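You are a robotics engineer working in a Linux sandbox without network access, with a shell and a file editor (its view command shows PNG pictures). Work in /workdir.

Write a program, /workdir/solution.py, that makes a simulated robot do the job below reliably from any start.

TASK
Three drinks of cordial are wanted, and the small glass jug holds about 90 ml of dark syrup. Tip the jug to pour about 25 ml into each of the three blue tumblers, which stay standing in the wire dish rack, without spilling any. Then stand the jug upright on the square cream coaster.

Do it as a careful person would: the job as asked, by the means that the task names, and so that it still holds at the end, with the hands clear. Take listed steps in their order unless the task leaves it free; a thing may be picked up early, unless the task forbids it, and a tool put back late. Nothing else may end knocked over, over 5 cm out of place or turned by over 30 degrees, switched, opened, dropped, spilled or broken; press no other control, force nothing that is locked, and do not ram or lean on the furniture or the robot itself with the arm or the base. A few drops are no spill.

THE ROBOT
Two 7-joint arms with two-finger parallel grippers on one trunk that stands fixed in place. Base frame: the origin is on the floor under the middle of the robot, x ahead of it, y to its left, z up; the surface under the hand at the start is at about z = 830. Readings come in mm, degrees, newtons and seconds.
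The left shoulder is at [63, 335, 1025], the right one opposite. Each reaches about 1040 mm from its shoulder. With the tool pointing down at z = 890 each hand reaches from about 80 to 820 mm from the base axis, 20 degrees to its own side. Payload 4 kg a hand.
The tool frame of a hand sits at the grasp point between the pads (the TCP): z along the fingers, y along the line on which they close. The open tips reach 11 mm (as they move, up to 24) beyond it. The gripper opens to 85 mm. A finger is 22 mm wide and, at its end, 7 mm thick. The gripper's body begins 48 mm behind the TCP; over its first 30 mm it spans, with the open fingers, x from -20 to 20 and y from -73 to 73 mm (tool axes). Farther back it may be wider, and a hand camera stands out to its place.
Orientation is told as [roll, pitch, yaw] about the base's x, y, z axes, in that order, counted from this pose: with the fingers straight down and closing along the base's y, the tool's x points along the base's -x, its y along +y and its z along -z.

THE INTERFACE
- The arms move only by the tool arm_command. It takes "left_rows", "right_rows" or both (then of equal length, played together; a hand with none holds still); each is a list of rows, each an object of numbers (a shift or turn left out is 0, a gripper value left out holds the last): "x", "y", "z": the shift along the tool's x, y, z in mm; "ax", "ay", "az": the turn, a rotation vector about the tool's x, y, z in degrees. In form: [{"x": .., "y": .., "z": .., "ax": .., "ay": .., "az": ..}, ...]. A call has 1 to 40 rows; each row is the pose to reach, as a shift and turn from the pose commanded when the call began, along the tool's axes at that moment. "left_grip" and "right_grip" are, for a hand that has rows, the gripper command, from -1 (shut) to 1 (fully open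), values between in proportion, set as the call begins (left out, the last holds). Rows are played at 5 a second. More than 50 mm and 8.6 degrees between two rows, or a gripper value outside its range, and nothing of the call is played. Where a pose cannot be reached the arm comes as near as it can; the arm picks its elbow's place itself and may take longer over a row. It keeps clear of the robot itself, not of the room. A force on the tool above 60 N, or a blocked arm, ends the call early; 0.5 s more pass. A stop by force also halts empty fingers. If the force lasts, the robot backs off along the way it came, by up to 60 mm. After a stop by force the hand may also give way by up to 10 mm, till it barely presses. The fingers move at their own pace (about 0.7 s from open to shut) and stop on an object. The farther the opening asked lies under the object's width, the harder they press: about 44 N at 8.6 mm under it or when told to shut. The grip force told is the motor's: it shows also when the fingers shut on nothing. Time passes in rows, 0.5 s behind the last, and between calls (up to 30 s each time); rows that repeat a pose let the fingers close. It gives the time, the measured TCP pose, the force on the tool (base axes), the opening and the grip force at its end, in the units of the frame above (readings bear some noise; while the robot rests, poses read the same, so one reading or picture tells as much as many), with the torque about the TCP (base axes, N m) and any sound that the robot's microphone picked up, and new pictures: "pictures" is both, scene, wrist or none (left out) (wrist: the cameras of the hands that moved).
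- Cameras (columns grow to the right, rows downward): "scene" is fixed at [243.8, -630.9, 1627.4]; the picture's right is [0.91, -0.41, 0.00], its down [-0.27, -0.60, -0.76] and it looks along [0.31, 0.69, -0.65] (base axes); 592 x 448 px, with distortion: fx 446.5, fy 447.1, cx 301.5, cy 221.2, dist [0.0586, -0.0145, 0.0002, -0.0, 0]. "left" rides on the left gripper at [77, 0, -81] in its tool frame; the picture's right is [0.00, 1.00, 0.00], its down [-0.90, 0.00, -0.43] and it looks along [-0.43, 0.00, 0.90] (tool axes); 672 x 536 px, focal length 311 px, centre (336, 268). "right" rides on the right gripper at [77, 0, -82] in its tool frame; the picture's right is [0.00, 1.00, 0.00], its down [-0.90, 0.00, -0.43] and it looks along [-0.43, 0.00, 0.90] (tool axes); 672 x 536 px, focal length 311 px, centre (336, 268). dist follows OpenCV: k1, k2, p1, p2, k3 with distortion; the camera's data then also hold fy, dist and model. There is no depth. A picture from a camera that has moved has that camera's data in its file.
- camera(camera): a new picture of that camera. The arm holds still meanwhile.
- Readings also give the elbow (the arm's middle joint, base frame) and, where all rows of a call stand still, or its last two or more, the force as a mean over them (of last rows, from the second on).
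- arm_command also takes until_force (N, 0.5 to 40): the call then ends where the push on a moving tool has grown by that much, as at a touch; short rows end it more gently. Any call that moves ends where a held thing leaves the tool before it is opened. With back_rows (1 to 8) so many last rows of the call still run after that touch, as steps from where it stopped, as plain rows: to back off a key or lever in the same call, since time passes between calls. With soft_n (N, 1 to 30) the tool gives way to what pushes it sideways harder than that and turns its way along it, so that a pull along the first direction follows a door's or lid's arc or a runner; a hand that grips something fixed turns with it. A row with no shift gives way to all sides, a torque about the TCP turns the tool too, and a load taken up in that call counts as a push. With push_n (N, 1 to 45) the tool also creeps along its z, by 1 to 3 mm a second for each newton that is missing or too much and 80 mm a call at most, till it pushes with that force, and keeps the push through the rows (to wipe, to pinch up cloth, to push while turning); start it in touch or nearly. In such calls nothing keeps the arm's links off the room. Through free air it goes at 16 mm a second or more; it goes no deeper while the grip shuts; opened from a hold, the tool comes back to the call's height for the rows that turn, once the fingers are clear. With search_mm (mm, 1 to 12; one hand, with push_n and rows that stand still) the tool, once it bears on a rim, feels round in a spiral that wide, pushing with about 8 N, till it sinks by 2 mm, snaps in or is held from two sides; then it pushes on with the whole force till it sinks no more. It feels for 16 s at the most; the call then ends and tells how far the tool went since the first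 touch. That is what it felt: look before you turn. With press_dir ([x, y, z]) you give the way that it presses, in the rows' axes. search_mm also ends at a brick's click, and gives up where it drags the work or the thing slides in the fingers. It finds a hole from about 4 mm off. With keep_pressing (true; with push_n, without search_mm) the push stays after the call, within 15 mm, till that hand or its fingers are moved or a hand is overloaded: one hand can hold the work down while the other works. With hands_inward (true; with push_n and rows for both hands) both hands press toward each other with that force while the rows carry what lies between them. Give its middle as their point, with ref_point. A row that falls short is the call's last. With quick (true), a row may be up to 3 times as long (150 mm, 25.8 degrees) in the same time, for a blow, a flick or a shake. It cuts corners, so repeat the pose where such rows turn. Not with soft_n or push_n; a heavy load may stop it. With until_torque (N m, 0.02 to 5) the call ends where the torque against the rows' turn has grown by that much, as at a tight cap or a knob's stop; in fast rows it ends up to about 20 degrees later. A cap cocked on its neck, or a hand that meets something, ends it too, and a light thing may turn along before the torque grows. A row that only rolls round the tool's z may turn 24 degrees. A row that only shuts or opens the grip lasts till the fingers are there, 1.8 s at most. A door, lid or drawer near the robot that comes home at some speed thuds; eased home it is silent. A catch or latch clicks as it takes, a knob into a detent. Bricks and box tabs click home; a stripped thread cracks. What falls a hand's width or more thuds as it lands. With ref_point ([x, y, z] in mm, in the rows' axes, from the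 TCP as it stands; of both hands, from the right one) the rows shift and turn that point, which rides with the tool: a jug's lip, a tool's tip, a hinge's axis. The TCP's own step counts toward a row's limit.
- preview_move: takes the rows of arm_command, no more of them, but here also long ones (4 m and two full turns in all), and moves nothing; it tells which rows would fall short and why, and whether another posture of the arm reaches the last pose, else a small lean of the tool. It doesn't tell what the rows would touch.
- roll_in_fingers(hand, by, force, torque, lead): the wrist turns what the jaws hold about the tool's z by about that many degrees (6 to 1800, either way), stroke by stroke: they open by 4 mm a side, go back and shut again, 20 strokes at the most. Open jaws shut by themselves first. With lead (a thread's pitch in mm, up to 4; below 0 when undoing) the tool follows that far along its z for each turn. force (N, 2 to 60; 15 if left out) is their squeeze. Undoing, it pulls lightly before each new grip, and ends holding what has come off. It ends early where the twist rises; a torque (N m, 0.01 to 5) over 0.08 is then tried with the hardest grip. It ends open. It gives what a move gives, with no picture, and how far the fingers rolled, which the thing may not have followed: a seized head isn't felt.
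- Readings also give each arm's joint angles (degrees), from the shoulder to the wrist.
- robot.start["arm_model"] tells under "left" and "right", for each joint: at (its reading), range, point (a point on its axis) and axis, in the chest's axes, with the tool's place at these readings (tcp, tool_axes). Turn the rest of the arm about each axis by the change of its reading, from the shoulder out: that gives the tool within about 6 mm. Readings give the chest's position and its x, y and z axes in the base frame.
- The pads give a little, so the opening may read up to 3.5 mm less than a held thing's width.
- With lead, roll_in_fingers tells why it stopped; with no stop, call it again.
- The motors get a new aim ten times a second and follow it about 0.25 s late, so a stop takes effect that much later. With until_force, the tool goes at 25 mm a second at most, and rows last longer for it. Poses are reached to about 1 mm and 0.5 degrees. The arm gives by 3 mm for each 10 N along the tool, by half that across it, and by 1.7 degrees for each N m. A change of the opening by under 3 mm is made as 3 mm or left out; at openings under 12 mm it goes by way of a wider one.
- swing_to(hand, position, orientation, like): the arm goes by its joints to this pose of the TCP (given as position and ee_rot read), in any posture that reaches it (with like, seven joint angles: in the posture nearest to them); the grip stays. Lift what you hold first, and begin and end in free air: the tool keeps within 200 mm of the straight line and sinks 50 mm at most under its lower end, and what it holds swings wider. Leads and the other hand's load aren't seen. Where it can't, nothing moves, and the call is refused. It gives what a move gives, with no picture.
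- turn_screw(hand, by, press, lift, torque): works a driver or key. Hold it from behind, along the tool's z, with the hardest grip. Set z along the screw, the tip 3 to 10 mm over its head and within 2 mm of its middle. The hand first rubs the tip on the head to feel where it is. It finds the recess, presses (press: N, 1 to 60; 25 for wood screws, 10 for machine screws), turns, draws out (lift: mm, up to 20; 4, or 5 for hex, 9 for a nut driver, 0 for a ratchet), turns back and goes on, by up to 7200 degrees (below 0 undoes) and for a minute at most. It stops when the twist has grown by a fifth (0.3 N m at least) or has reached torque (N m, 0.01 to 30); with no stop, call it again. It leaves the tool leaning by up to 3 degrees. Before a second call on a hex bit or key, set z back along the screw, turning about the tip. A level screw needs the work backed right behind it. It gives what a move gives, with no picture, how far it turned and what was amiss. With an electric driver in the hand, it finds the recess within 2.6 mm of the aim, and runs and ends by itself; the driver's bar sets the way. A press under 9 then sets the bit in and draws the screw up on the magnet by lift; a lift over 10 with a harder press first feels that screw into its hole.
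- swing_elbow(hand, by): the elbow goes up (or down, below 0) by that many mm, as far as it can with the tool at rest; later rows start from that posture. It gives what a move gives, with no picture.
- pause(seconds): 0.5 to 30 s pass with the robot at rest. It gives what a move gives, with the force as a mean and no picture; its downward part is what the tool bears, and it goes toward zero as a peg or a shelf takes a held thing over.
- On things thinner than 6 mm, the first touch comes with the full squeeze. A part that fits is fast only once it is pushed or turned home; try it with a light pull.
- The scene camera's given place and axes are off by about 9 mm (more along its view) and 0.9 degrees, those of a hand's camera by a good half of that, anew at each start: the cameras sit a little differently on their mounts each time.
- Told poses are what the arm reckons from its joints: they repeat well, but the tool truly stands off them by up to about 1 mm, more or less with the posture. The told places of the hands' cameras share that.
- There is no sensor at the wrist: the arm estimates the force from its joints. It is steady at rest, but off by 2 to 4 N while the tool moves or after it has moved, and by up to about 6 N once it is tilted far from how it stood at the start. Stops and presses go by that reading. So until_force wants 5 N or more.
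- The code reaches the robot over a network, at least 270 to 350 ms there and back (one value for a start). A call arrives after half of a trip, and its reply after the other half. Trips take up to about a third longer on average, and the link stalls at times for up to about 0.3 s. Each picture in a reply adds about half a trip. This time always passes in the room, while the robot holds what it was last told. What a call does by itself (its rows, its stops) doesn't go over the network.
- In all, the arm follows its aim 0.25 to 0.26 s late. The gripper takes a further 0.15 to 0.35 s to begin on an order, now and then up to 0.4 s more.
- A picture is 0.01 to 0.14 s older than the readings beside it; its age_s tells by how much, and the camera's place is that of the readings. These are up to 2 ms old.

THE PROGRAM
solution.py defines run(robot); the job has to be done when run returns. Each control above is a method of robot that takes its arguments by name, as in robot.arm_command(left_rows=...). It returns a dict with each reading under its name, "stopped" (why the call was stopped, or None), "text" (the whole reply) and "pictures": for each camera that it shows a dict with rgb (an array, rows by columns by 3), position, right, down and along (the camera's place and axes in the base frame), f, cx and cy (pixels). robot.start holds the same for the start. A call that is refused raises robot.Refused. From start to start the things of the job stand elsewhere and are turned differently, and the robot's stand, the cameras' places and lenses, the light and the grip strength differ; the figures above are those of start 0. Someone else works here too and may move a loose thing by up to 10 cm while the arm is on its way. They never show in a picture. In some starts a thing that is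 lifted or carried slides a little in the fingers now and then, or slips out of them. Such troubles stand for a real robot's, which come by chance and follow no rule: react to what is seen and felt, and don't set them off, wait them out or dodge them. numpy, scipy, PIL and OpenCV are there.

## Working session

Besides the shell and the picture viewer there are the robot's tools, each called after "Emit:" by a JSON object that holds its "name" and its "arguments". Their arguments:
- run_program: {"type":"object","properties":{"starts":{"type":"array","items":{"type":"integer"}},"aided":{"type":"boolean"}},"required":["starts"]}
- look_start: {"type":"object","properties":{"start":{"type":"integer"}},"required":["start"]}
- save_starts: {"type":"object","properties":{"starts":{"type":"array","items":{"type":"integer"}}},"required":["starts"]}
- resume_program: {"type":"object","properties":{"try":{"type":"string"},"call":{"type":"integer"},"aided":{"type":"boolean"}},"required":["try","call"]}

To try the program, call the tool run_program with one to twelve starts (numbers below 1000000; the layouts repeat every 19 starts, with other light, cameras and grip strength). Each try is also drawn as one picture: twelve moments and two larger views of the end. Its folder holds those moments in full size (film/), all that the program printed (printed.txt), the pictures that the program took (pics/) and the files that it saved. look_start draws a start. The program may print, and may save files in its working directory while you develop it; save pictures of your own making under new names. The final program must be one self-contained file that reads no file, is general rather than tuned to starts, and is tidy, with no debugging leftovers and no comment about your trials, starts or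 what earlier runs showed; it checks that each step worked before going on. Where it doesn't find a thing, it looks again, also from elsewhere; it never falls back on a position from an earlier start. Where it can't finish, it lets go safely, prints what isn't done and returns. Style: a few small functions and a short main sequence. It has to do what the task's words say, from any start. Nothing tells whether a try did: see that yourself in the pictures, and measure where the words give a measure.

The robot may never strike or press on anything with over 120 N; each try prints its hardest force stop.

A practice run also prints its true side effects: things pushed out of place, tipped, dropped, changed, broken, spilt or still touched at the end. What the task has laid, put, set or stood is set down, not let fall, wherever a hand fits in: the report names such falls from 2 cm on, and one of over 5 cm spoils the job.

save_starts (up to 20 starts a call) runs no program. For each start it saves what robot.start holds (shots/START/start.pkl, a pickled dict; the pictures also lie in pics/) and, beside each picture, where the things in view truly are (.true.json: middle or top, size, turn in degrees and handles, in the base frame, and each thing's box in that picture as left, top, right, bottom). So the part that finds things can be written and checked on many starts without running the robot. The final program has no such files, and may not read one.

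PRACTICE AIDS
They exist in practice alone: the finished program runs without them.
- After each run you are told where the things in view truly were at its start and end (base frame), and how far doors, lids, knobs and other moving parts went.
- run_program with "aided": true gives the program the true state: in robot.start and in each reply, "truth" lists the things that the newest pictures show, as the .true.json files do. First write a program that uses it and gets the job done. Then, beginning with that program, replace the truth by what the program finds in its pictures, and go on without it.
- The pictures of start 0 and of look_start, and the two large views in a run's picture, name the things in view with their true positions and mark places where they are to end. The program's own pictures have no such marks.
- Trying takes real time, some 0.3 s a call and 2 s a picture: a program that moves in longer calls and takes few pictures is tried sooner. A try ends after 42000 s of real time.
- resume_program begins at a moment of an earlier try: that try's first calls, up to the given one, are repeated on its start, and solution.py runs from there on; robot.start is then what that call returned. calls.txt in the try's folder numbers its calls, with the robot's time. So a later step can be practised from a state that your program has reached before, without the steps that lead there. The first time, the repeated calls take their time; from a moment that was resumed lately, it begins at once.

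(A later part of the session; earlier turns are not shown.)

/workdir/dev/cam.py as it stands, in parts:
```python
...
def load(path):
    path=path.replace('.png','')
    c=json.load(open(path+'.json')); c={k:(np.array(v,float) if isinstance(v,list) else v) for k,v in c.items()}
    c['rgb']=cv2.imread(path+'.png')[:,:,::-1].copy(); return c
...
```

```bash
cd /workdir; ls; ls dev runs; cat dev/base.py; cat dev/e6.py; grep -a NOTE runs/008_start*/printed.txt | head -80
```

```text
dev
pics
runs
shots
solution.py
start0
tab.py
dev:
base.py
cam.py
e1.py
e2.py
e3.py
e4.py
e5.py
e6.py
geo.py
m1.py
m2.py
m3.py
m4.py
m5.py
mont.py
pr.sh

runs:
002_start0
003_start0
004_start0
005_start0
005_start3
006_start0
007_start0
008_start0
008_start1
008_start2
008_start3
008_start4
008_start5
008_start6
008_start7
import numpy as np, cv2, pickle
from scipy.spatial.transform import Rotation as Rot, Slerp
R0=np.diag([-1.,1.,-1.])
def rot(axis,deg): return Rot.from_euler(axis,deg,degrees=True).as_matrix()
def rpy2R(r): return Rot.from_euler('xyz',r,degrees=True).as_matrix()@R0
def R2rpy(R): return Rot.from_matrix(R@R0).as_euler('xyz',degrees=True)
def brief(r,h):
    return {k.replace(h+'_',''):v for k,v in r.items() if k.startswith(h) or k in('clock','stopped')}
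class Arm:
    def __init__(s,robot,h):
        s.robot=robot; s.h=h; s.sync(robot.start)
    def sync(s,r):
        s.p=np.array(r[s.h+'_position'],float); s.R=rpy2R(r[s.h+'_ee_rot']); s.last=r
    def rows(s,poses):
        out=[]
        for p,R in poses:
            d=s.R.T@(p-s.p); a=Rot.from_matrix(s.R.T@R).as_rotvec(degrees=True)
            out.append(dict(zip(['x','y','z','ax','ay','az'],map(float,[*d,*a]))))
        return out
    def line(s,p,R,mm=40,deg=8,start=None):
        p0,Ra=start or (s.p,s.R)
        p=np.array(p,float); w=Rot.from_matrix(Ra.T@R).as_rotvec()
        n=int(max(1,np.ceil(np.linalg.norm(p-p0)/mm),np.ceil(np.degrees(np.linalg.norm(w))/deg)))
        return [(p0+(p-p0)*k/n,Ra@Rot.from_rotvec(w*k/n).as_matrix()) for k in range(1,n+1)]
    def play(s,poses,grip=None,pictures=None,**kw):
        for i in range(0,len(poses),40):
            part=poses[i:i+40]; a=dict(kw); a[s.h+'_rows']=s.rows(part)
            if grip is not None: a[s.h+'_grip']=grip
            if pictures and i+40>=len(poses): a['pictures']=pictures
            r=s.robot.arm_command(**a); s.last=r
            s.p,s.R=part[-1]
            if r['stopped']:
                s.sync(r); print('STOP',r['text']); return r
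        e=np.linalg.norm(np.array(r[s.h+'_position'])-s.p); ea=np.degrees(Rot.from_matrix(s.R.T@rpy2R(r[s.h+'_ee_rot'])).magnitude())
        print(s.h,'err %.1f %.1f'%(e,ea),brief(r,s.h))
        if e>5 or ea>3: print(r['text'])
        return r
    def go(s,p,R,mm=40,deg=8,**kw): return s.play(s.line(p,R,mm,deg),**kw)
def truth(r,name): return [t for t in r['truth'] if t['name']==name]
def pose(H,tilt): return rot('z',H)@rot('y',-tilt)@rot('z',180)@R0
def turn(A,p,yaw0,yaw1,deg=8,mm=40,**kw):
    p=np.array(p,float); n=int(max(1,np.ceil(abs(yaw1-yaw0)/deg),np.ceil(np.linalg.norm(p-A.p)/mm)))
    return A.play([(A.p+(p-A.p)*k/n,rot('z',yaw0+(yaw1-yaw0)*k/n)@R0) for k in range(1,n+1)],**kw)
def unit(a): return np.array([np.cos(np.radians(a)),np.sin(np.radians(a)),0])
def head(p,side=1): return np.degrees(np.arctan2(p[1]-335*side,p[0]-63))
def cam_pose(c,H,tilt):
    R=pose(H,tilt); return np.array(c,float)-R@[77,0,-81],R
def pick(robot,L,depth):
    r=robot.start; yaw0=0
    for k in range(3):
        j=truth(r,'syrup jug')[0]; phi=j['yaw']+90; c=np.array(j['centre'])-11.5*unit(phi)
        h=head(c); yaw=180+h-((h-phi+180)%360-180)
        r=turn(L,[c[0],c[1],950],yaw0,yaw,pictures='wrist'); yaw0=yaw
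        j=truth(r,'syrup jug')[0]; c=np.array(j['centre'])-11.5*unit(phi)
        L.go([c[0],c[1],950],L.R,mm=20)
        L.go([c[0],c[1],910-depth],L.R,mm=20)
        L.play([(L.p,L.R)]*7,grip=0)
        r=L.go([c[0],c[1],910-depth+15],L.R,mm=5)
        if not r['stopped']: r=L.go([c[0],c[1],1020],L.R,mm=15,pictures='wrist')
        if not r['stopped']: return yaw
        L.play([(L.p,L.R)]*5,grip=1); r=L.go([c[0],c[1],1000],L.R,pictures='wrist')
def jug(r): return [(t['centre'],t['tilt'],t['yaw']) for t in truth(r,'syrup jug')]
def run(robot):
    import json
    A=Arm(robot,'right'); L=Arm(robot,'left'); log=[]
    def note(r,tag):
        j=truth(r,'syrup jug'); p=np.array(r['left_position']); R=rpy2R(r['left_ee_rot'])
        if j:
            j=j[0]; tt=np.degrees(np.arccos(-R[2,2]))
            print('NOTE',tag,r['clock'],np.round(R.T@(np.array(j['centre'])-p),1),'tilt',j['tilt'],round(tt,1),'yaw',j['yaw'],r['left_ee_rot'][2],j['foot_top_z'],'open',r['left_opening'],r['stopped'])
    turn(A,[420,-520,1200],0,-30)
    r=robot.start; yaw0=0; depth=41
    for k in range(3):
        j=truth(r,'syrup jug')[0]; phi=j['yaw']+90+180; c=np.array(j['centre'])+11.5*unit(phi)
        h=head(c); yaw=180+h-np.clip((h-phi+180)%360-180,-160,160)
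        r=turn(L,[c[0],c[1],945],yaw0,yaw,pictures='wrist'); yaw0=yaw; note(r,'hover')
        j=truth(r,'syrup jug')[0]; c=np.array(j['centre'])+11.5*unit(phi)
        L.go([c[0],c[1],945],L.R,mm=20)
        L.go([c[0],c[1],910-depth],L.R,mm=20)
        r=L.play([(L.p,L.R)]*7,grip=0,pictures='wrist'); note(r,'grip')
        r=L.go([c[0],c[1],910-depth+15],L.R,mm=5)
        if not r['stopped']: r=L.go([c[0],c[1],1000],L.R,mm=15,pictures='wrist'); note(r,'lifted')
        if not r['stopped']: break
        print('NOTE lost'); L.play([(L.p,L.R)]*5,grip=1); r=L.go([c[0],c[1],1000],L.R,pictures='wrist')
    r=turn(L,[480,0,1030],yaw,0,deg=6,mm=20,pictures='wrist'); note(r,'turned')
    for k in range(6):
        r=L.go([520,0 if k%2 else 120,1050],rot('y',-33 if k%3<2 else -20)@R0,mm=15,deg=3)
        if r['stopped']: print('NOTE lost'); return
        r=L.play([(L.p,L.R)]*20,pictures='wrist'); note(r,'tilted')
runs/008_start0/printed.txt:NOTE hover 9.4 [-11.5   0.2  74.1] tilt 0 0.2 yaw 119.0 -150.7 [830.0, 910.0] open 85.3 None
runs/008_start0/printed.txt:NOTE grip 14.9 [-12.1  -0.3  -0.6] tilt 0 0.1 yaw 119.0 -150.9 [830.0, 910.0] open 56.1 None
runs/008_start0/printed.txt:NOTE lifted 18.9 [-12.1  -0.1  -0.6] tilt 0 0.2 yaw 119.0 -150.9 [960.0, 1040.0] open 56.1 None
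runs/008_start0/printed.txt:NOTE turned 26.9 [-14.4  -1.2   1.9] tilt 1 0.2 yaw -94.0 0.1 [988.0, 1069.0] open 55.8 None
runs/008_start0/printed.txt:NOTE tilted 34.8 [-12.8  -1.    1.6] tilt 32 33.1 yaw -94.0 0.0 [1000.0, 1113.0] open 55.8 None
runs/008_start0/printed.txt:NOTE tilted 42.2 [-12.8  -1.3   1.4] tilt 32 33.1 yaw -94.0 0.0 [1000.0, 1112.0] open 55.8 None
runs/008_start0/printed.txt:NOTE tilted 49.6 [-13.2  -0.8   1.7] tilt 19 19.9 yaw -94.0 0.3 [1002.0, 1105.0] open 55.8 None
runs/008_start0/printed.txt:NOTE tilted 56.9 [-13.5  -0.6   1.8] tilt 32 33.1 yaw -93.0 0.0 [1000.0, 1112.0] open 55.8 None
runs/008_start0/printed.txt:NOTE tilted 64.3 [-13.3  -0.7   1.4] tilt 32 33.1 yaw -93.0 0.0 [1000.0, 1112.0] open 55.8 None
runs/008_start0/printed.txt:NOTE tilted 71.7 [-13.2  -0.9   1.2] tilt 19 20.3 yaw -94.0 0.0 [1001.0, 1105.0] open 55.8 None
runs/008_start1/printed.txt:NOTE hover 5.9 [-11.6   0.6  74. ] tilt 0 0.4 yaw -29.0 61.0 [830.0, 910.0] open 85.3 None
runs/008_start1/printed.txt:NOTE grip 11.8 [-11.4   0.3  -1.1] tilt 0 0.1 yaw -29.0 61.0 [830.0, 910.0] open 55.4 None
runs/008_start1/printed.txt:NOTE lifted 15.8 [-12.1   0.7  -0.9] tilt 0 0.1 yaw -29.0 61.0 [961.0, 1041.0] open 55.4 None
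runs/008_start1/printed.txt:NOTE turned 19.4 [-11.8   0.2  -1.3] tilt 0 0.2 yaw -89.0 0.2 [991.0, 1071.0] open 55.4 None
runs/008_start1/printed.txt:NOTE tilted 27.4 [-12.1  -0.4  -0.4] tilt 33 32.8 yaw -89.0 0.3 [1002.0, 1113.0] open 55.4 None
runs/008_start1/printed.txt:NOTE tilted 35.1 [-11.8  -0.   -1.5] tilt 33 32.8 yaw -90.0 0.2 [1003.0, 1113.0] open 55.4 None
runs/008_start1/printed.txt:NOTE tilted 42.5 [-12.3   0.3  -1.6] tilt 20 20.2 yaw -89.0 0.2 [1004.0, 1107.0] open 55.4 None
runs/008_start1/printed.txt:NOTE tilted 50.0 [-12.4   0.3  -1.6] tilt 33 33.1 yaw -90.0 -0.1 [1002.0, 1113.0] open 55.4 None
runs/008_start1/printed.txt:NOTE tilted 57.5 [-11.4   0.   -1.3] tilt 33 33.1 yaw -90.0 -0.1 [1002.0, 1113.0] open 55.4 None
runs/008_start1/printed.txt:NOTE tilted 65.1 [-11.9  -0.2  -0.8] tilt 20 20.1 yaw -90.0 0.2 [1004.0, 1107.0] open 55.4 None
runs/008_start2/printed.txt:NOTE hover 7.0 [-11.3   0.   74.8] tilt 0 0.1 yaw -107.0 -17.0 [830.0, 910.0] open 85.2 None
runs/008_start2/printed.txt:NOTE grip 12.8 [-11.8  -0.   -0.8] tilt 0 0.1 yaw -107.0 -17.0 [830.0, 910.0] open 55.6 None
runs/008_start2/printed.txt:NOTE lifted 16.9 [-11.8   0.1  -0.5] tilt 0 0.1 yaw -107.0 -17.0 [960.0, 1040.0] open 55.6 None
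runs/008_start2/printed.txt:NOTE turned 20.1 [-11.8  -0.8  -0.4] tilt 0 0.1 yaw -90.0 -0.1 [990.0, 1071.0] open 55.6 None
runs/008_start2/printed.txt:NOTE tilted 28.5 [-12.   -0.2  -1.1] tilt 33 33.2 yaw -90.0 0.0 [1002.0, 1112.0] open 55.6 None
runs/008_start2/printed.txt:NOTE tilted 36.0 [-12.    0.1  -0.8] tilt 33 33.2 yaw -90.0 0.0 [1002.0, 1112.0] open 55.6 None
runs/008_start2/printed.txt:NOTE tilted 43.6 [-11.7  -0.4  -0.4] tilt 20 20.1 yaw -90.0 0.0 [1003.0, 1106.0] open 55.6 None
runs/008_start2/printed.txt:NOTE tilted 51.1 [-12.3  -0.2  -0.7] tilt 33 33.1 yaw -90.0 -0.1 [1002.0, 1112.0] open 55.6 None
runs/008_start2/printed.txt:NOTE tilted 58.6 [-12.4   0.   -0.5] tilt 33 33.1 yaw -90.0 -0.1 [1002.0, 1112.0] open 55.6 None
runs/008_start2/printed.txt:NOTE tilted 66.1 [-12.5  -0.3  -1.3] tilt 20 20.1 yaw -90.0 0.2 [1003.0, 1106.0] open 55.6 None
runs/008_start3/printed.txt:NOTE hover 6.3 [-11.5  -0.3  74.4] tilt 0 0.3 yaw -80.0 9.9 [830.0, 910.0] open 85.0 None
runs/008_start3/printed.txt:NOTE grip 12.0 [-11.9   0.3  -1.1] tilt 0 0.2 yaw -80.0 9.8 [830.0, 910.0] open 56.2 None
runs/008_start3/printed.txt:NOTE lifted 15.9 [-11.3   0.9  -1.5] tilt 0 0.2 yaw -80.0 9.8 [962.0, 1042.0] open 56.2 None
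runs/008_start3/printed.txt:NOTE turned 19.1 [-11.1   0.1  -1. ] tilt 0 0.1 yaw -89.0 0.2 [991.0, 1071.0] open 56.2 None
runs/008_start3/printed.txt:NOTE tilted 27.1 [-11.4   1.   -1.2] tilt 33 33.1 yaw -90.0 0.0 [1001.0, 1112.0] open 56.2 None
runs/008_start3/printed.txt:NOTE tilted 34.5 [-11.   -0.   -0.5] tilt 33 33.1 yaw -90.0 0.0 [1001.0, 1112.0] open 56.2 None
runs/008_start3/printed.txt:NOTE tilted 43.5 [-10.7   0.4  -0.9] tilt 20 20.0 yaw -90.0 -0.2 [1003.0, 1105.0] open 56.2 None
runs/008_start3/printed.txt:NOTE tilted 50.9 [-10.8   0.3  -0.6] tilt 33 32.9 yaw -89.0 0.1 [1001.0, 1112.0] open 56.2 None
runs/008_start3/printed.txt:NOTE tilted 58.4 [-11.6   0.6  -1.2] tilt 33 32.9 yaw -89.0 0.1 [1001.0, 1112.0] open 56.2 None
runs/008_start3/printed.txt:NOTE tilted 65.7 [-10.7   0.4  -0.7] tilt 20 20.1 yaw -89.0 0.2 [1003.0, 1106.0] open 56.2 None
runs/008_start4/printed.txt:NOTE hover 7.7 [-11.9   0.3  75.2] tilt 0 0.3 yaw 18.0 108.0 [830.0, 910.0] open 85.0 None
runs/008_start4/printed.txt:NOTE grip 13.6 [-11.3  -0.1  -0.3] tilt 0 0.1 yaw 18.0 107.8 [830.0, 910.0] open 55.8 None
runs/008_start4/printed.txt:NOTE lifted 17.6 [-11.6   0.3  -0.1] tilt 0 0.3 yaw 18.0 107.8 [960.0, 1040.0] open 55.8 None
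runs/008_start4/printed.txt:NOTE turned 22.3 [-12.   -0.   -0.3] tilt 0 0.0 yaw -89.0 0.1 [990.0, 1070.0] open 55.8 None
runs/008_start4/printed.txt:NOTE tilted 30.3 [-11.5  -0.4   0.2] tilt 33 33.0 yaw -89.0 -0.1 [1001.0, 1112.0] open 55.8 None
runs/008_start4/printed.txt:NOTE tilted 37.7 [-11.8   0.6  -0.5] tilt 33 33.0 yaw -89.0 -0.1 [1001.0, 1112.0] open 55.8 None
runs/008_start4/printed.txt:NOTE tilted 45.3 [-11.8  -0.1  -0.1] tilt 20 20.0 yaw -89.0 0.1 [1003.0, 1105.0] open 55.8 None
runs/008_start4/printed.txt:NOTE tilted 52.9 [-12.    0.6  -0.4] tilt 33 33.1 yaw -89.0 0.1 [1002.0, 1112.0] open 55.8 None
runs/008_start4/printed.txt:NOTE tilted 60.2 [-12.3  -0.3  -0.7] tilt 33 33.1 yaw -89.0 0.1 [1001.0, 1112.0] open 55.8 None
runs/008_start4/printed.txt:NOTE tilted 67.6 [-11.8  -0.1  -0.4] tilt 20 20.0 yaw -89.0 -0.1 [1003.0, 1105.0] open 55.8 None
runs/008_start5/printed.txt:NOTE hover 8.7 [-11.5  -0.6  74.6] tilt 0 0.2 yaw 90.0 -179.8 [830.0, 910.0] open 85.1 None
runs/008_start5/printed.txt:NOTE grip 14.6 [-11.3  -0.4  -0.8] tilt 0 0.2 yaw 90.0 -179.9 [830.0, 910.0] open 55.6 None
runs/008_start5/printed.txt:NOTE lifted 18.6 [-10.6  -0.   -0.7] tilt 0 0.1 yaw 90.0 -180.0 [961.0, 1041.0] open 55.6 None
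runs/008_start5/printed.txt:NOTE turned 25.6 [-10.7   0.1  -1.3] tilt 0 0.1 yaw -90.0 0.0 [990.0, 1071.0] open 55.6 None
runs/008_start5/printed.txt:NOTE tilted 33.8 [-11.5   0.4  -1.2] tilt 33 32.9 yaw -90.0 0.1 [1001.0, 1112.0] open 55.6 None
runs/008_start5/printed.txt:NOTE tilted 41.4 [-11.6   0.4  -1. ] tilt 33 32.9 yaw -90.0 0.1 [1001.0, 1112.0] open 55.6 None
runs/008_start5/printed.txt:NOTE tilted 48.9 [-10.6   0.4  -0.6] tilt 20 20.0 yaw -90.0 -0.2 [1003.0, 1106.0] open 55.6 None
runs/008_start5/printed.txt:NOTE tilted 56.3 [-11.1  -0.1  -0.8] tilt 33 32.8 yaw -90.0 0.0 [1002.0, 1112.0] open 55.6 None
runs/008_start5/printed.txt:NOTE tilted 63.7 [-11.    0.4  -0.3] tilt 33 32.8 yaw -90.0 0.0 [1001.0, 1111.0] open 55.6 None
runs/008_start5/printed.txt:NOTE tilted 71.2 [-11.2   0.   -0.9] tilt 20 20.2 yaw -90.0 -0.1 [1003.0, 1105.0] open 55.6 None
runs/008_start6/printed.txt:NOTE hover 5.8 [-11.8  -0.   74.7] tilt 0 0.1 yaw -88.0 2.2 [830.0, 910.0] open 85.2 None
runs/008_start6/printed.txt:NOTE grip 11.5 [-11.6  -0.6  -0.9] tilt 0 0.1 yaw -87.0 2.2 [830.0, 910.0] open 55.6 None
runs/008_start6/printed.txt:NOTE lifted 15.6 [-11.5  -0.5  -0.5] tilt 0 0.1 yaw -87.0 2.2 [960.0, 1040.0] open 55.6 None
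runs/008_start6/printed.txt:NOTE turned 17.8 [-11.8   0.5  -1.2] tilt 0 0.4 yaw -89.0 0.2 [990.0, 1070.0] open 55.6 None
runs/008_start6/printed.txt:NOTE tilted 25.9 [-10.4  -0.1  -0.2] tilt 33 32.7 yaw -88.0 0.0 [1000.0, 1111.0] open 55.6 None
runs/008_start6/printed.txt:NOTE tilted 33.4 [-10.5  -0.3  -1.1] tilt 33 33.1 yaw -88.0 0.2 [1000.0, 1112.0] open 55.6 None
runs/008_start6/printed.txt:NOTE tilted 40.9 [-10.8   0.1  -1.2] tilt 20 20.0 yaw -88.0 -0.1 [1002.0, 1105.0] open 55.6 None
runs/008_start6/printed.txt:NOTE tilted 48.3 [-9.7  1.4 -0.2] tilt 33 32.9 yaw -84.0 0.0 [998.0, 1112.0] open 55.2 None
runs/008_start6/printed.txt:NOTE tilted 55.8 [-10.    2.1  -0.1] tilt 33 32.9 yaw -84.0 0.0 [998.0, 1112.0] open 55.2 None
runs/008_start6/printed.txt:NOTE tilted 63.6 [-9.9  1.6 -0.1] tilt 20 20.1 yaw -83.0 0.2 [1001.0, 1105.0] open 55.2 None
runs/008_start7/printed.txt:NOTE hover 6.2 [-12.   -0.2  74.2] tilt 0 0.2 yaw 3.0 93.1 [830.0, 910.0] open 85.3 None
runs/008_start7/printed.txt:NOTE grip 12.0 [-11.5  -0.3  -1.2] tilt 0 0.0 yaw 3.0 93.0 [830.0, 910.0] open 55.6 None
runs/008_start7/printed.txt:NOTE lifted 15.9 [-11.9  -0.2  -0.8] tilt 0 0.0 yaw 3.0 93.1 [961.0, 1041.0] open 55.6 None
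runs/008_start7/printed.txt:NOTE turned 20.2 [-10.5   0.3  -0.5] tilt 0 0.2 yaw -90.0 0.0 [991.0, 1072.0] open 55.6 None
runs/008_start7/printed.txt:NOTE tilted 28.2 [-11.2   0.9  -0.3] tilt 33 32.7 yaw -90.0 -0.1 [1001.0, 1111.0] open 55.6 None
runs/008_start7/printed.txt:NOTE tilted 35.6 [-11.4   1.   -0.8] tilt 33 33.1 yaw -90.0 0.0 [1001.0, 1112.0] open 55.6 None
runs/008_start7/printed.txt:NOTE tilted 43.0 [-11.3   0.4  -0.3] tilt 20 20.0 yaw -90.0 0.1 [1003.0, 1106.0] open 55.6 None
runs/008_start7/printed.txt:NOTE tilted 50.5 [-11.4   0.5  -0.9] tilt 33 33.0 yaw -90.0 0.0 [1002.0, 1112.0] open 55.6 None
runs/008_start7/printed.txt:NOTE tilted 57.9 [-11.3   1.1  -0.9] tilt 33 33.0 yaw -90.0 0.0 [1001.0, 1112.0] open 55.6 None
runs/008_start7/printed.txt:NOTE tilted 65.3 [-10.6   1.   -0.6] tilt 20 20.1 yaw -90.0 0.2 [1003.0, 1106.0] open 55.6 None
```

```bash
cd /workdir; cat dev/cam.py dev/mont.py dev/pr.sh dev/geo.py; ls runs/008_start0 runs/008_start0/pics shots/0 shots/0/pics; nproc; free -g
```

```text
import json,numpy as np,cv2
def load(path):
    path=path.replace('.png','')
    c=json.load(open(path+'.json')); c={k:(np.array(v,float) if isinstance(v,list) else v) for k,v in c.items()}
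    c['rgb']=cv2.imread(path+'.png')[:,:,::-1].copy(); return c
def ray(c,u,v): return c['along']+c['right']*(u-c['cx'])/c['f']+c['down']*(v-c['cy'])/c['f']
def proj(c,P):
    d=np.asarray(P,float)-c['position']; z=d@c['along']
    return np.stack([c['cx']+c['f']*(d@c['right'])/z,c['cy']+c['f']*(d@c['down'])/z],-1)
def onz(c,u,v,z):
    d=ray(c,u,v); return c['position']+d*(z-c['position'][2])/d[2]
def tri(obs):
    A=np.zeros((3,3));b=np.zeros(3)
    for c,u,v in obs:
        d=ray(c,u,v);d/=np.linalg.norm(d);M=np.eye(3)-np.outer(d,d);A+=M;b+=M@c['position']
    return np.linalg.solve(A,b)
import sys
from PIL import Image
# usage: mont.py out cols scale crop(l,t,r,b or -) files...
out,cols,sc,crop=sys.argv[1],int(sys.argv[2]),float(sys.argv[3]),sys.argv[4]
ims=[Image.open(f).convert('RGB') for f in sys.argv[5:]]
if crop!='-': ims=[i.crop(tuple(map(int,crop.split(',')))) for i in ims]
ims=[i.resize((int(i.width*sc),int(i.height*sc)),Image.LANCZOS) for i in ims]
w=max(i.width for i in ims);h=max(i.height for i in ims)
M=Image.new('RGB',(w*cols,h*((len(ims)+cols-1)//cols)))
for k,i in enumerate(ims): M.paste(i,((k%cols)*w,(k//cols)*h))
M.save(out)
grep -a -v "^left_\|^right_\|^chest" $1/printed.txt | sed "s/'ft_force': //; s/'ft_torque': \[[^]]*\], //; s/'stopped': None, //; s/'elbow.*//; s/'//g" | cut -c1-${2:-250}
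import numpy as np
def held(tilt,head=0,prof=((5,30,80),(22.1,25.5,19.7))):
    z=np.linspace(prof[0][0],80,301); r=np.interp(z,*prof); t=np.radians(max(tilt,.01))
    top=80*np.cos(t)-prof[1][-1]*np.sin(t)+head
    x=np.clip((top-z*np.cos(t))/np.sin(t)/r,-1,1)
    return np.trapezoid(r*r*(np.pi-np.arccos(x)+x*np.sqrt(1-x*x)),z)/1000
if __name__=='__main__':
    for t in range(30,100,5): print(t,[round(held(t,h),1) for h in (0,1,2,3)])
    def box(x0,x1,y,b0,b1,n=5): return np.array([(a,c,-b) for a in np.linspace(x0,x1,n) for c in np.linspace(-y,y,n) for b in np.linspace(b0,b1,n)])
    a=np.linspace(0,2*np.pi,36,endpoint=False)
    cyl=lambda r,b0,b1: np.array([(r*np.cos(t),r*np.sin(t),-b) for t in a for b in np.linspace(b0,b1,12)])
    parts={'cam':box(72,97,13,82,117),'mod':box(0,80,42,140,168),'box':box(-62,-36,18,80,122),'body':cyl(40,90,310),'links':box(-20,20,62,20,90)}
    zz=np.linspace(0,80,17); jug=np.array([(r*np.cos(t),r*np.sin(t),z-80) for z,r in zip(zz,np.interp(zz,(0,30,80),(24.5,28,22.3))) for t in a])
    from scipy.spatial.transform import Rotation as Rot
    rot=lambda ax,d: Rot.from_euler(ax,d,degrees=True).as_matrix()
    def clear(lam,depth,H,tilt,d,h,k=0):
        J=rot('z',H)@rot('y',-tilt); lip=np.array([-22.3,0,0]); o=d*rot('z',H)[:,0]+[0,0,h]-J@lip
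        R=J@rot('y',-lam)@np.diag([1,-1,-1]); tcp=o+J@[0,0,-depth]
        out={}
        P={n:tcp+p@R.T for n,p in parts.items()}; P['jug']=o+jug@J.T
        def mn(f): return min((round(f(p).min()),n) for n,p in P.items())
        out['shelf']=mn(lambda p:np.hypot(np.maximum(7-p[:,0],0),np.maximum(np.abs(p[:,2]-215.5)-7.5,0)))
        cup=lambda x,y,z,r:(lambda p:np.hypot(np.maximum(np.hypot(p[:,0]-x,p[:,1]-y)-r,0),np.maximum(p[:,2]-z,0)))
        out['cups']=min(mn(cup(0,80*(j-k),0,35)) for j in (0,-1,-2)) if k==0 else min(mn(cup(0,80*(j+k),0,35)) for j in (0,-1,-2))
        out['pot']=mn(cup(-90,-100+80*k,-20,37))
        out['skim']=mn(lambda p:np.hypot(np.maximum(np.hypot(p[:,0]+10,p[:,1]+190-80*k)-34,0),np.maximum(242-p[:,2],0)))
        return out
    for lam in (0,8,15):
        print('lam',lam)
        for H,tilt,d,h,k in [(-25,30,-60,74,0),(-25,35,-30,70,0),(-25,40,-20,66,0),(-25,40,-8,66,0),(-25,45,-8,58,0),(-10,45,-8,58,0),(-25,50,-8,52,0),(-25,60,-8,42,0),(-30,60,-8,56,1),(-30,75,-8,35,1),(-35,90,0,35,2),(-35,90,0,50,2),(-12,90,0,45,2)]:
            print('  ',(H,tilt,d,h,k),clear(lam,38,H,tilt,d,h,k))
runs/008_start0:
calls.txt
film
film.png
pics
printed.txt
solution.py

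runs/008_start0/pics:
000_left.json
000_left.png
000_right.json
000_right.png
000_scene.json
000_scene.png
002_left.json
002_left.png
006_left.json
006_left.png
009_left.json
009_left.png
010_left.json
010_left.png
013_left.json
013_left.png
016_left.json
016_left.png
019_left.json
019_left.png
022_left.json
022_left.png
025_left.json
025_left.png
028_left.json
028_left.png

shots/0:
pics
start.pkl

shots/0/pics:
000_left.json
000_left.png
000_left.true.json
000_right.json
000_right.png
000_right.true.json
000_scene.json
000_scene.png
000_scene.true.json
2
               total        used        free      shared  buff/cache   available
Mem:               3           0           3           0           0           3
Swap:              0           0           0
```

```bash
cd /workdir; mkdir -p pics; python3 dev/mont.py pics/a.png 4 0.7 - runs/008_start{0,1,2,3,4,5,6,7}/pics/002_left.png; python3 dev/mont.py pics/b.png 2 1 - runs/008_start1/pics/{006,009,010,013}_left.png
```

```text
(no output)
```

View /workdir/pics/a.png

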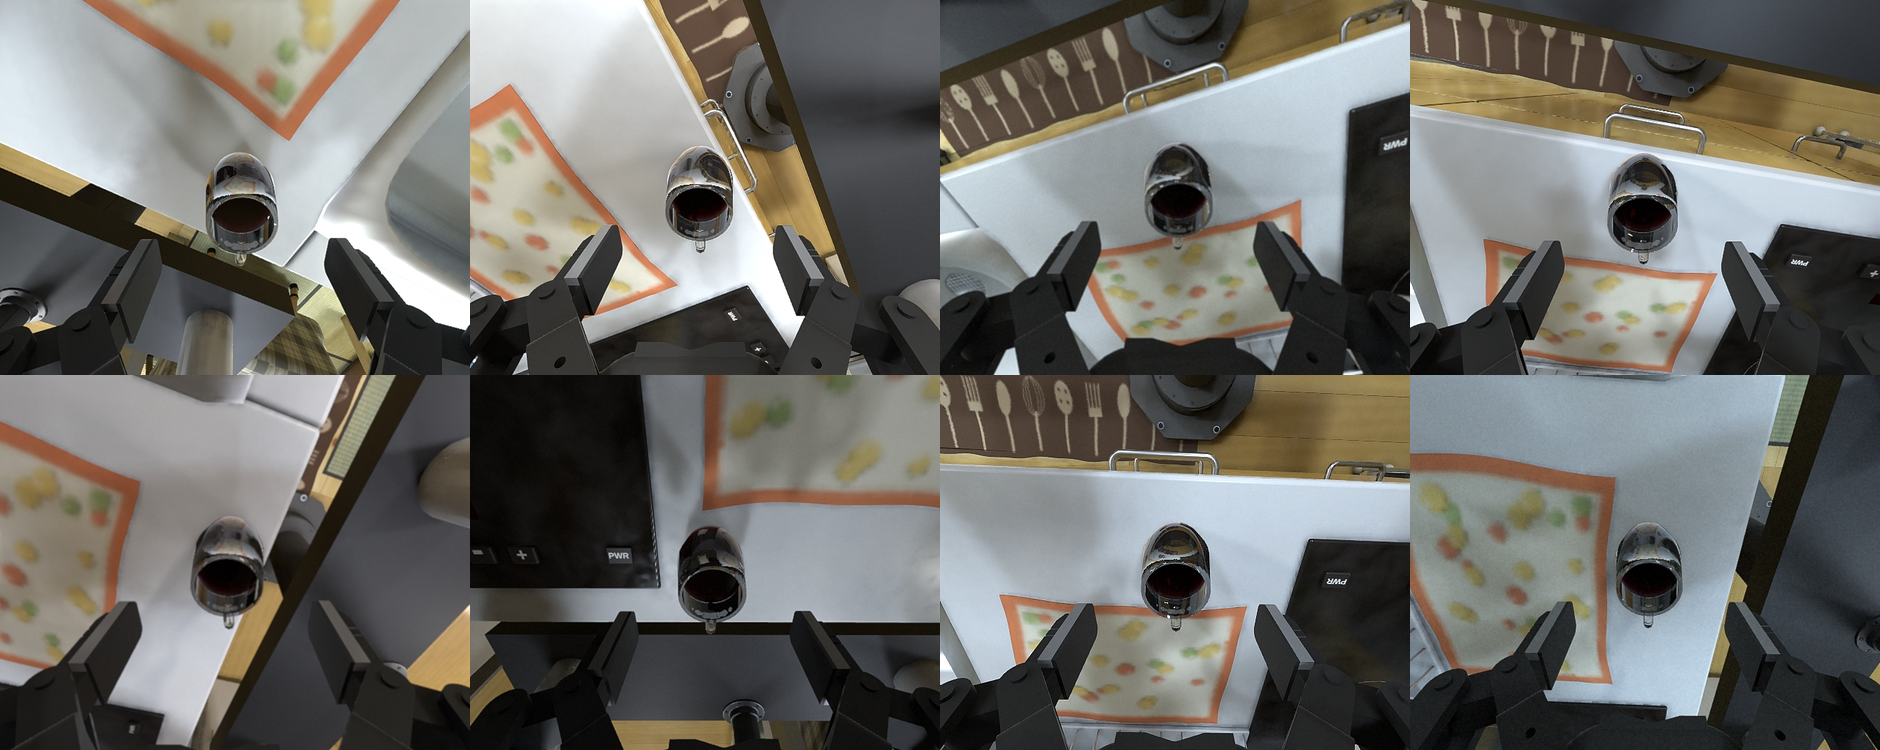

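View /workdir/pics/b.png

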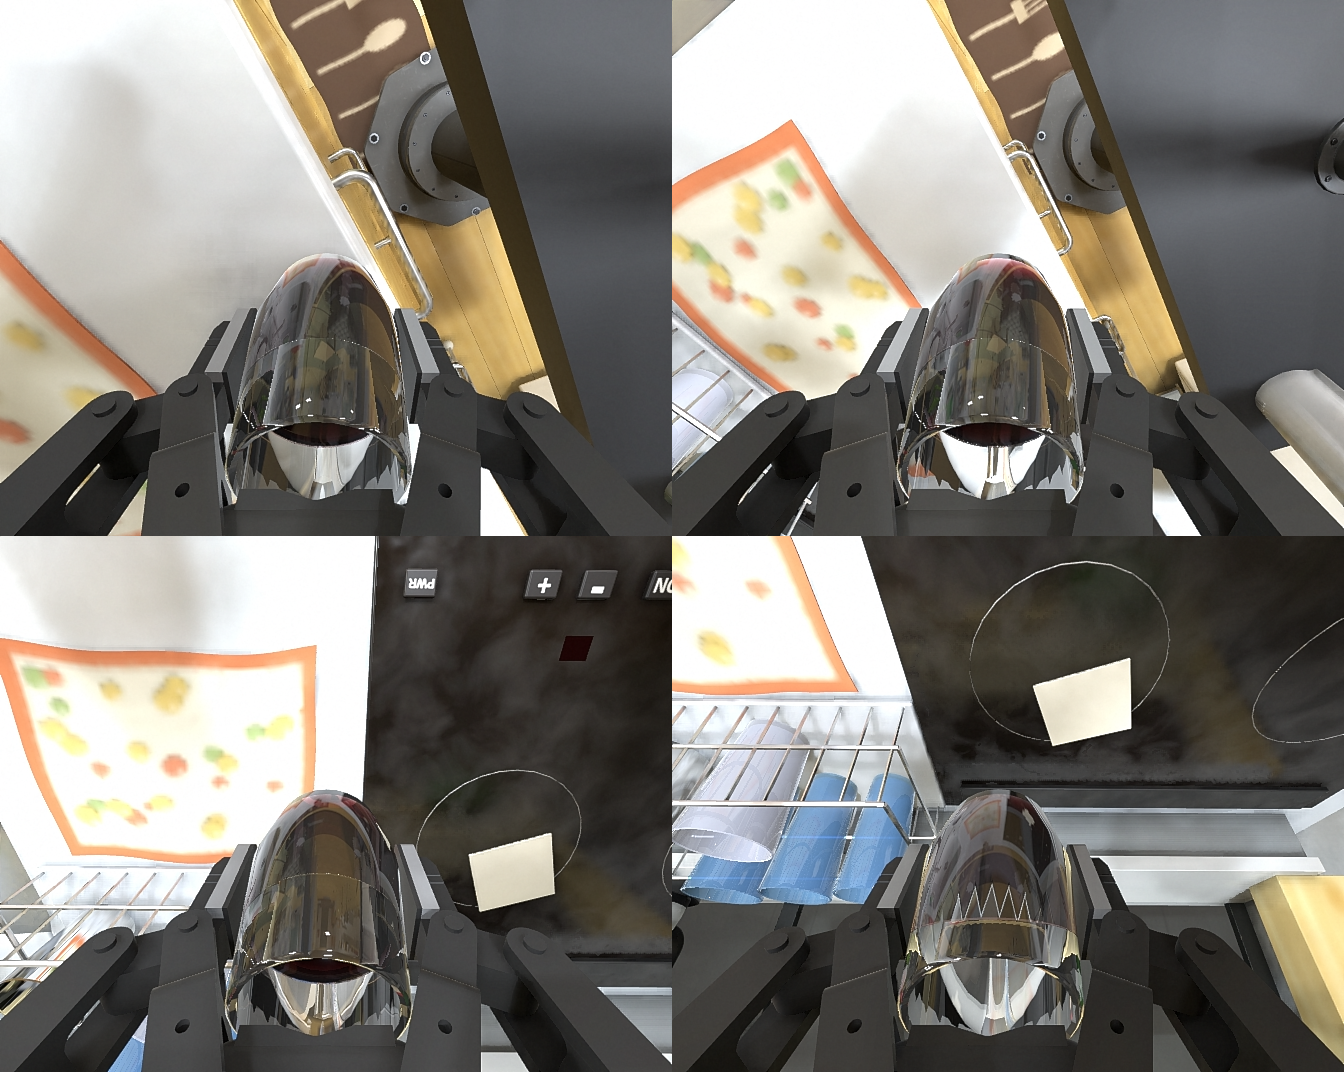

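```bash
cd /workdir; python3 -c "
import json
for t in json.load(open('shots/0/pics/000_scene.true.json')): print(t)
" | cut -c1-330; cat runs/006_start0/printed.txt | tail -20 | cut -c1-400; cat dev/e4.py | head -70
```

```text
time_s
things
chest axes: [[1.0, 0.0001, 0.0], [-0.0001, 1.0, -0.0001], [0.0, 0.0001, 1.0]]
stops so far: 1, the hardest at 114 N
stopped in row 9 (left hand): the force on the tool passed its limit at 114 N (the readings are from after the stop); the commanded pose is now the measured one
left err 2.4 0.9 {'stopped': None, 'clock': 39.6, 'position': [852.2, 3.8, 1028.2], 'ee_rot': [1.0, 42.1, 157.2], 'ft_force': [0.5, 0.8, -1.6], 'ft_torque': [-0.04, 0.4, 0.25], 'opening': 56.1, 'finger_force': 43.8, 'joint angles': [27.9, 53.2, 19.7, 41.4, -24.3, 45.8, 11.8], 'elbow': [360.8, 177.1, 1275.0], "left joints allow a turn about the tool's z of": [180.0, -200.0]}
left err 3.3 1.1 {'stopped': None, 'clock': 42.6, 'position': [852.8, 4.4, 1024.0], 'ee_rot': [1.2, 45.3, 157.3], 'ft_force': [1.3, 1.0, -0.5], 'ft_torque': [-0.04, 0.45, 0.17], 'opening': 56.1, 'finger_force': 43.3, 'joint angles': [28.1, 51.2, 18.0, 48.4, -25.3, 37.7, 14.7], 'elbow': [352.9, 180.0, 1287.0], "left joints allow a turn about the tool's z of": [190.0, -200.0]}
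45 [([865.0, 0.0, 1029.0], 45, -113.0)]
left err 2.7 1.1 {'stopped': None, 'clock': 44.8, 'position': [852.8, 3.8, 1026.6], 'ee_rot': [1.3, 48.1, 157.4], 'ft_force': [1.6, 0.3, -1.5], 'ft_torque': [0.07, 0.39, 0.16], 'opening': 56.1, 'finger_force': 43.4, 'joint angles': [28.0, 49.6, 16.4, 53.0, -26.2, 31.8, 16.9], 'elbow': [347.0, 184.0, 1296.0], "left joints allow a turn about the tool's z of": [200.0, -210.0]}
48 [([865.0, 0.0, 1032.0], 48, -114.0)]
left err 2.5 1.1 {'stopped': None, 'clock': 47.0, 'position': [852.9, 3.6, 1029.1], 'ee_rot': [1.4, 51.2, 157.5], 'ft_force': [1.8, 0.6, -1.6], 'ft_torque': [0.05, 0.43, 0.14], 'opening': 56.1, 'finger_force': 43.7, 'joint angles': [27.5, 48.2, 14.0, 57.6, -27.3, 25.3, 19.6], 'elbow': [341.9, 189.9, 1304.0], "left joints allow a turn about the tool's z of": [210.0, -210.0]}
51 [([864.0, -1.0, 1035.0], 51, -114.0)]
left err 2.6 1.1 {'stopped': None, 'clock': 49.2, 'position': [853.0, 3.5, 1030.4], 'ee_rot': [1.6, 54.0, 157.9], 'ft_force': [2.1, -1.0, -0.7], 'ft_torque': [0.17, 0.62, 0.4], 'opening': 55.8, 'finger_force': 43.9, 'joint angles': [26.8, 47.2, 11.5, 61.4, -28.3, 19.4, 21.9], 'elbow': [339.1, 194.9, 1310.0], "left joints allow a turn about the tool's z of": [210.0, -220.0]}
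54 [([863.0, 1.0, 1036.0], 54, -111.0)]
left err 2.5 1.1 {'stopped': None, 'clock': 51.4, 'position': [853.1, 3.5, 1033.2], 'ee_rot': [1.7, 57.1, 158.0], 'ft_force': [2.1, -0.2, -2.0], 'ft_torque': [0.03, 0.36, 0.34], 'opening': 55.8, 'finger_force': 43.5, 'joint angles': [25.0, 46.4, 7.2, 65.1, -29.1, 12.9, 25.2], 'elbow': [339.0, 206.0, 1314.8], "left joints allow a turn about the tool's z of": [220.0, -230.0]}
57 [([863.0, 1.0, 1038.0], 58, -111.0)]
left err 2.6 1.1 {'stopped': None, 'clock': 53.6, 'position': [853.2, 3.6, 1035.3], 'ee_rot': [1.8, 60.1, 158.1], 'ft_force': [1.8, 0.7, -0.3], 'ft_torque': [-0.07, 0.59, 0.24], 'opening': 55.8, 'finger_force': 43.5, 'joint angles': [22.4, 45.9, 1.9, 68.2, -29.2, 6.7, 28.3], 'elbow': [341.0, 220.1, 1318.2], "left joints allow a turn about the tool's z of": [230.0, -240.0]}
60 [([863.0, 1.0, 1041.0], 61, -112.0)]
left err 3.3 1.1 {'stopped': None, 'clock': 55.8, 'position': [852.7, 4.3, 1036.7], 'ee_rot': [2.0, 63.4, 158.3], 'ft_force': [0.2, -0.2, -0.2], 'ft_torque': [0.19, 0.42, 0.4], 'opening': 55.8, 'finger_force': 43.9, 'joint angles': [18.7, 45.9, -5.3, 71.4, -27.9, -0.6, 31.0], 'elbow': [347.0, 238.0, 1317.9], "left joints allow a turn about the tool's z of": [340.0, -280.0]}
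63 [([862.0, 2.0, 1044.0], 64, -112.0)]
left err 2.7 1.2 {'stopped': None, 'clock': 65.3, 'position': [851.4, 3.8, 1029.3], 'ee_rot': [1.5, 45.2, 157.6], 'ft_force': [1.5, -0.8, -0.2], 'ft_torque': [0.31, 0.43, 0.23], 'opening': 55.8, 'finger_force': 44.0, 'joint angles': [29.1, 51.1, 20.7, 48.1, -28.3, 38.9, 15.7], 'elbow': [350.0, 175.0, 1287.1], "left joints allow a turn about the tool's z of": [190.0, -200.0]}
taken [{'name': 'syrup jug', 'centre': [863.0, 1.0, 1033.0], 'size': [56.0, 79.0, 80.0], 'yaw': -111.0, 'tilt': 46, 'foot_top_z': [975.0, 1090.0]}] [{'name': 'plastic tumbler', 'centre': [808.0, 20.0, 913.0], 'size': [72.0, 68.0, 150.0], 'yaw': 0.0, 'tilt': 0, 'foot_top_z': [838.0, 988.0]}, {'name': 'plastic tumbler', 'centre': [808.0, -60.0, 913.0], 'size': [72.0, 68.0, 150.0], 'yaw': 0.0, 'tilt'
def run(robot):
    A=Arm(robot,'right'); L=Arm(robot,'left')
    turn(A,[420,-520,1200],0,-150)
    r=robot.start; yaw0=0
    for depth in (32,32,40,22):
        j=truth(r,'syrup jug')[0]; phi=j['yaw']+90; c=np.array(j['centre'])-11.5*unit(phi)
        h=head(c); yaw=180+h-((h-phi+180)%360-180)
        print('DEPTH',depth,j['centre'],j['yaw'])
        turn(L,[c[0],c[1],980],yaw0,yaw); yaw0=yaw
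        L.go([c[0],c[1],910-depth],L.R,mm=20)
        L.play([(L.p,L.R)]*7,grip=0.05)
        r=L.go([c[0],c[1],910-depth+15],L.R,mm=5,pictures='wrist'); print([(t['centre'],t['tilt']) for t in truth(r,'syrup jug')])
        if not r['stopped']:
            r=L.go([c[0],c[1],1000],L.R,mm=15,pictures='wrist'); print([(t['centre'],t['tilt']) for t in truth(r,'syrup jug')])
        if not r['stopped']:
            r=L.go([c[0],c[1],910-depth+1],L.R,mm=15)
        L.play([(L.p,L.R)]*5,grip=1)
        r=L.go([c[0],c[1],980],L.R,mm=20,pictures='wrist')
```

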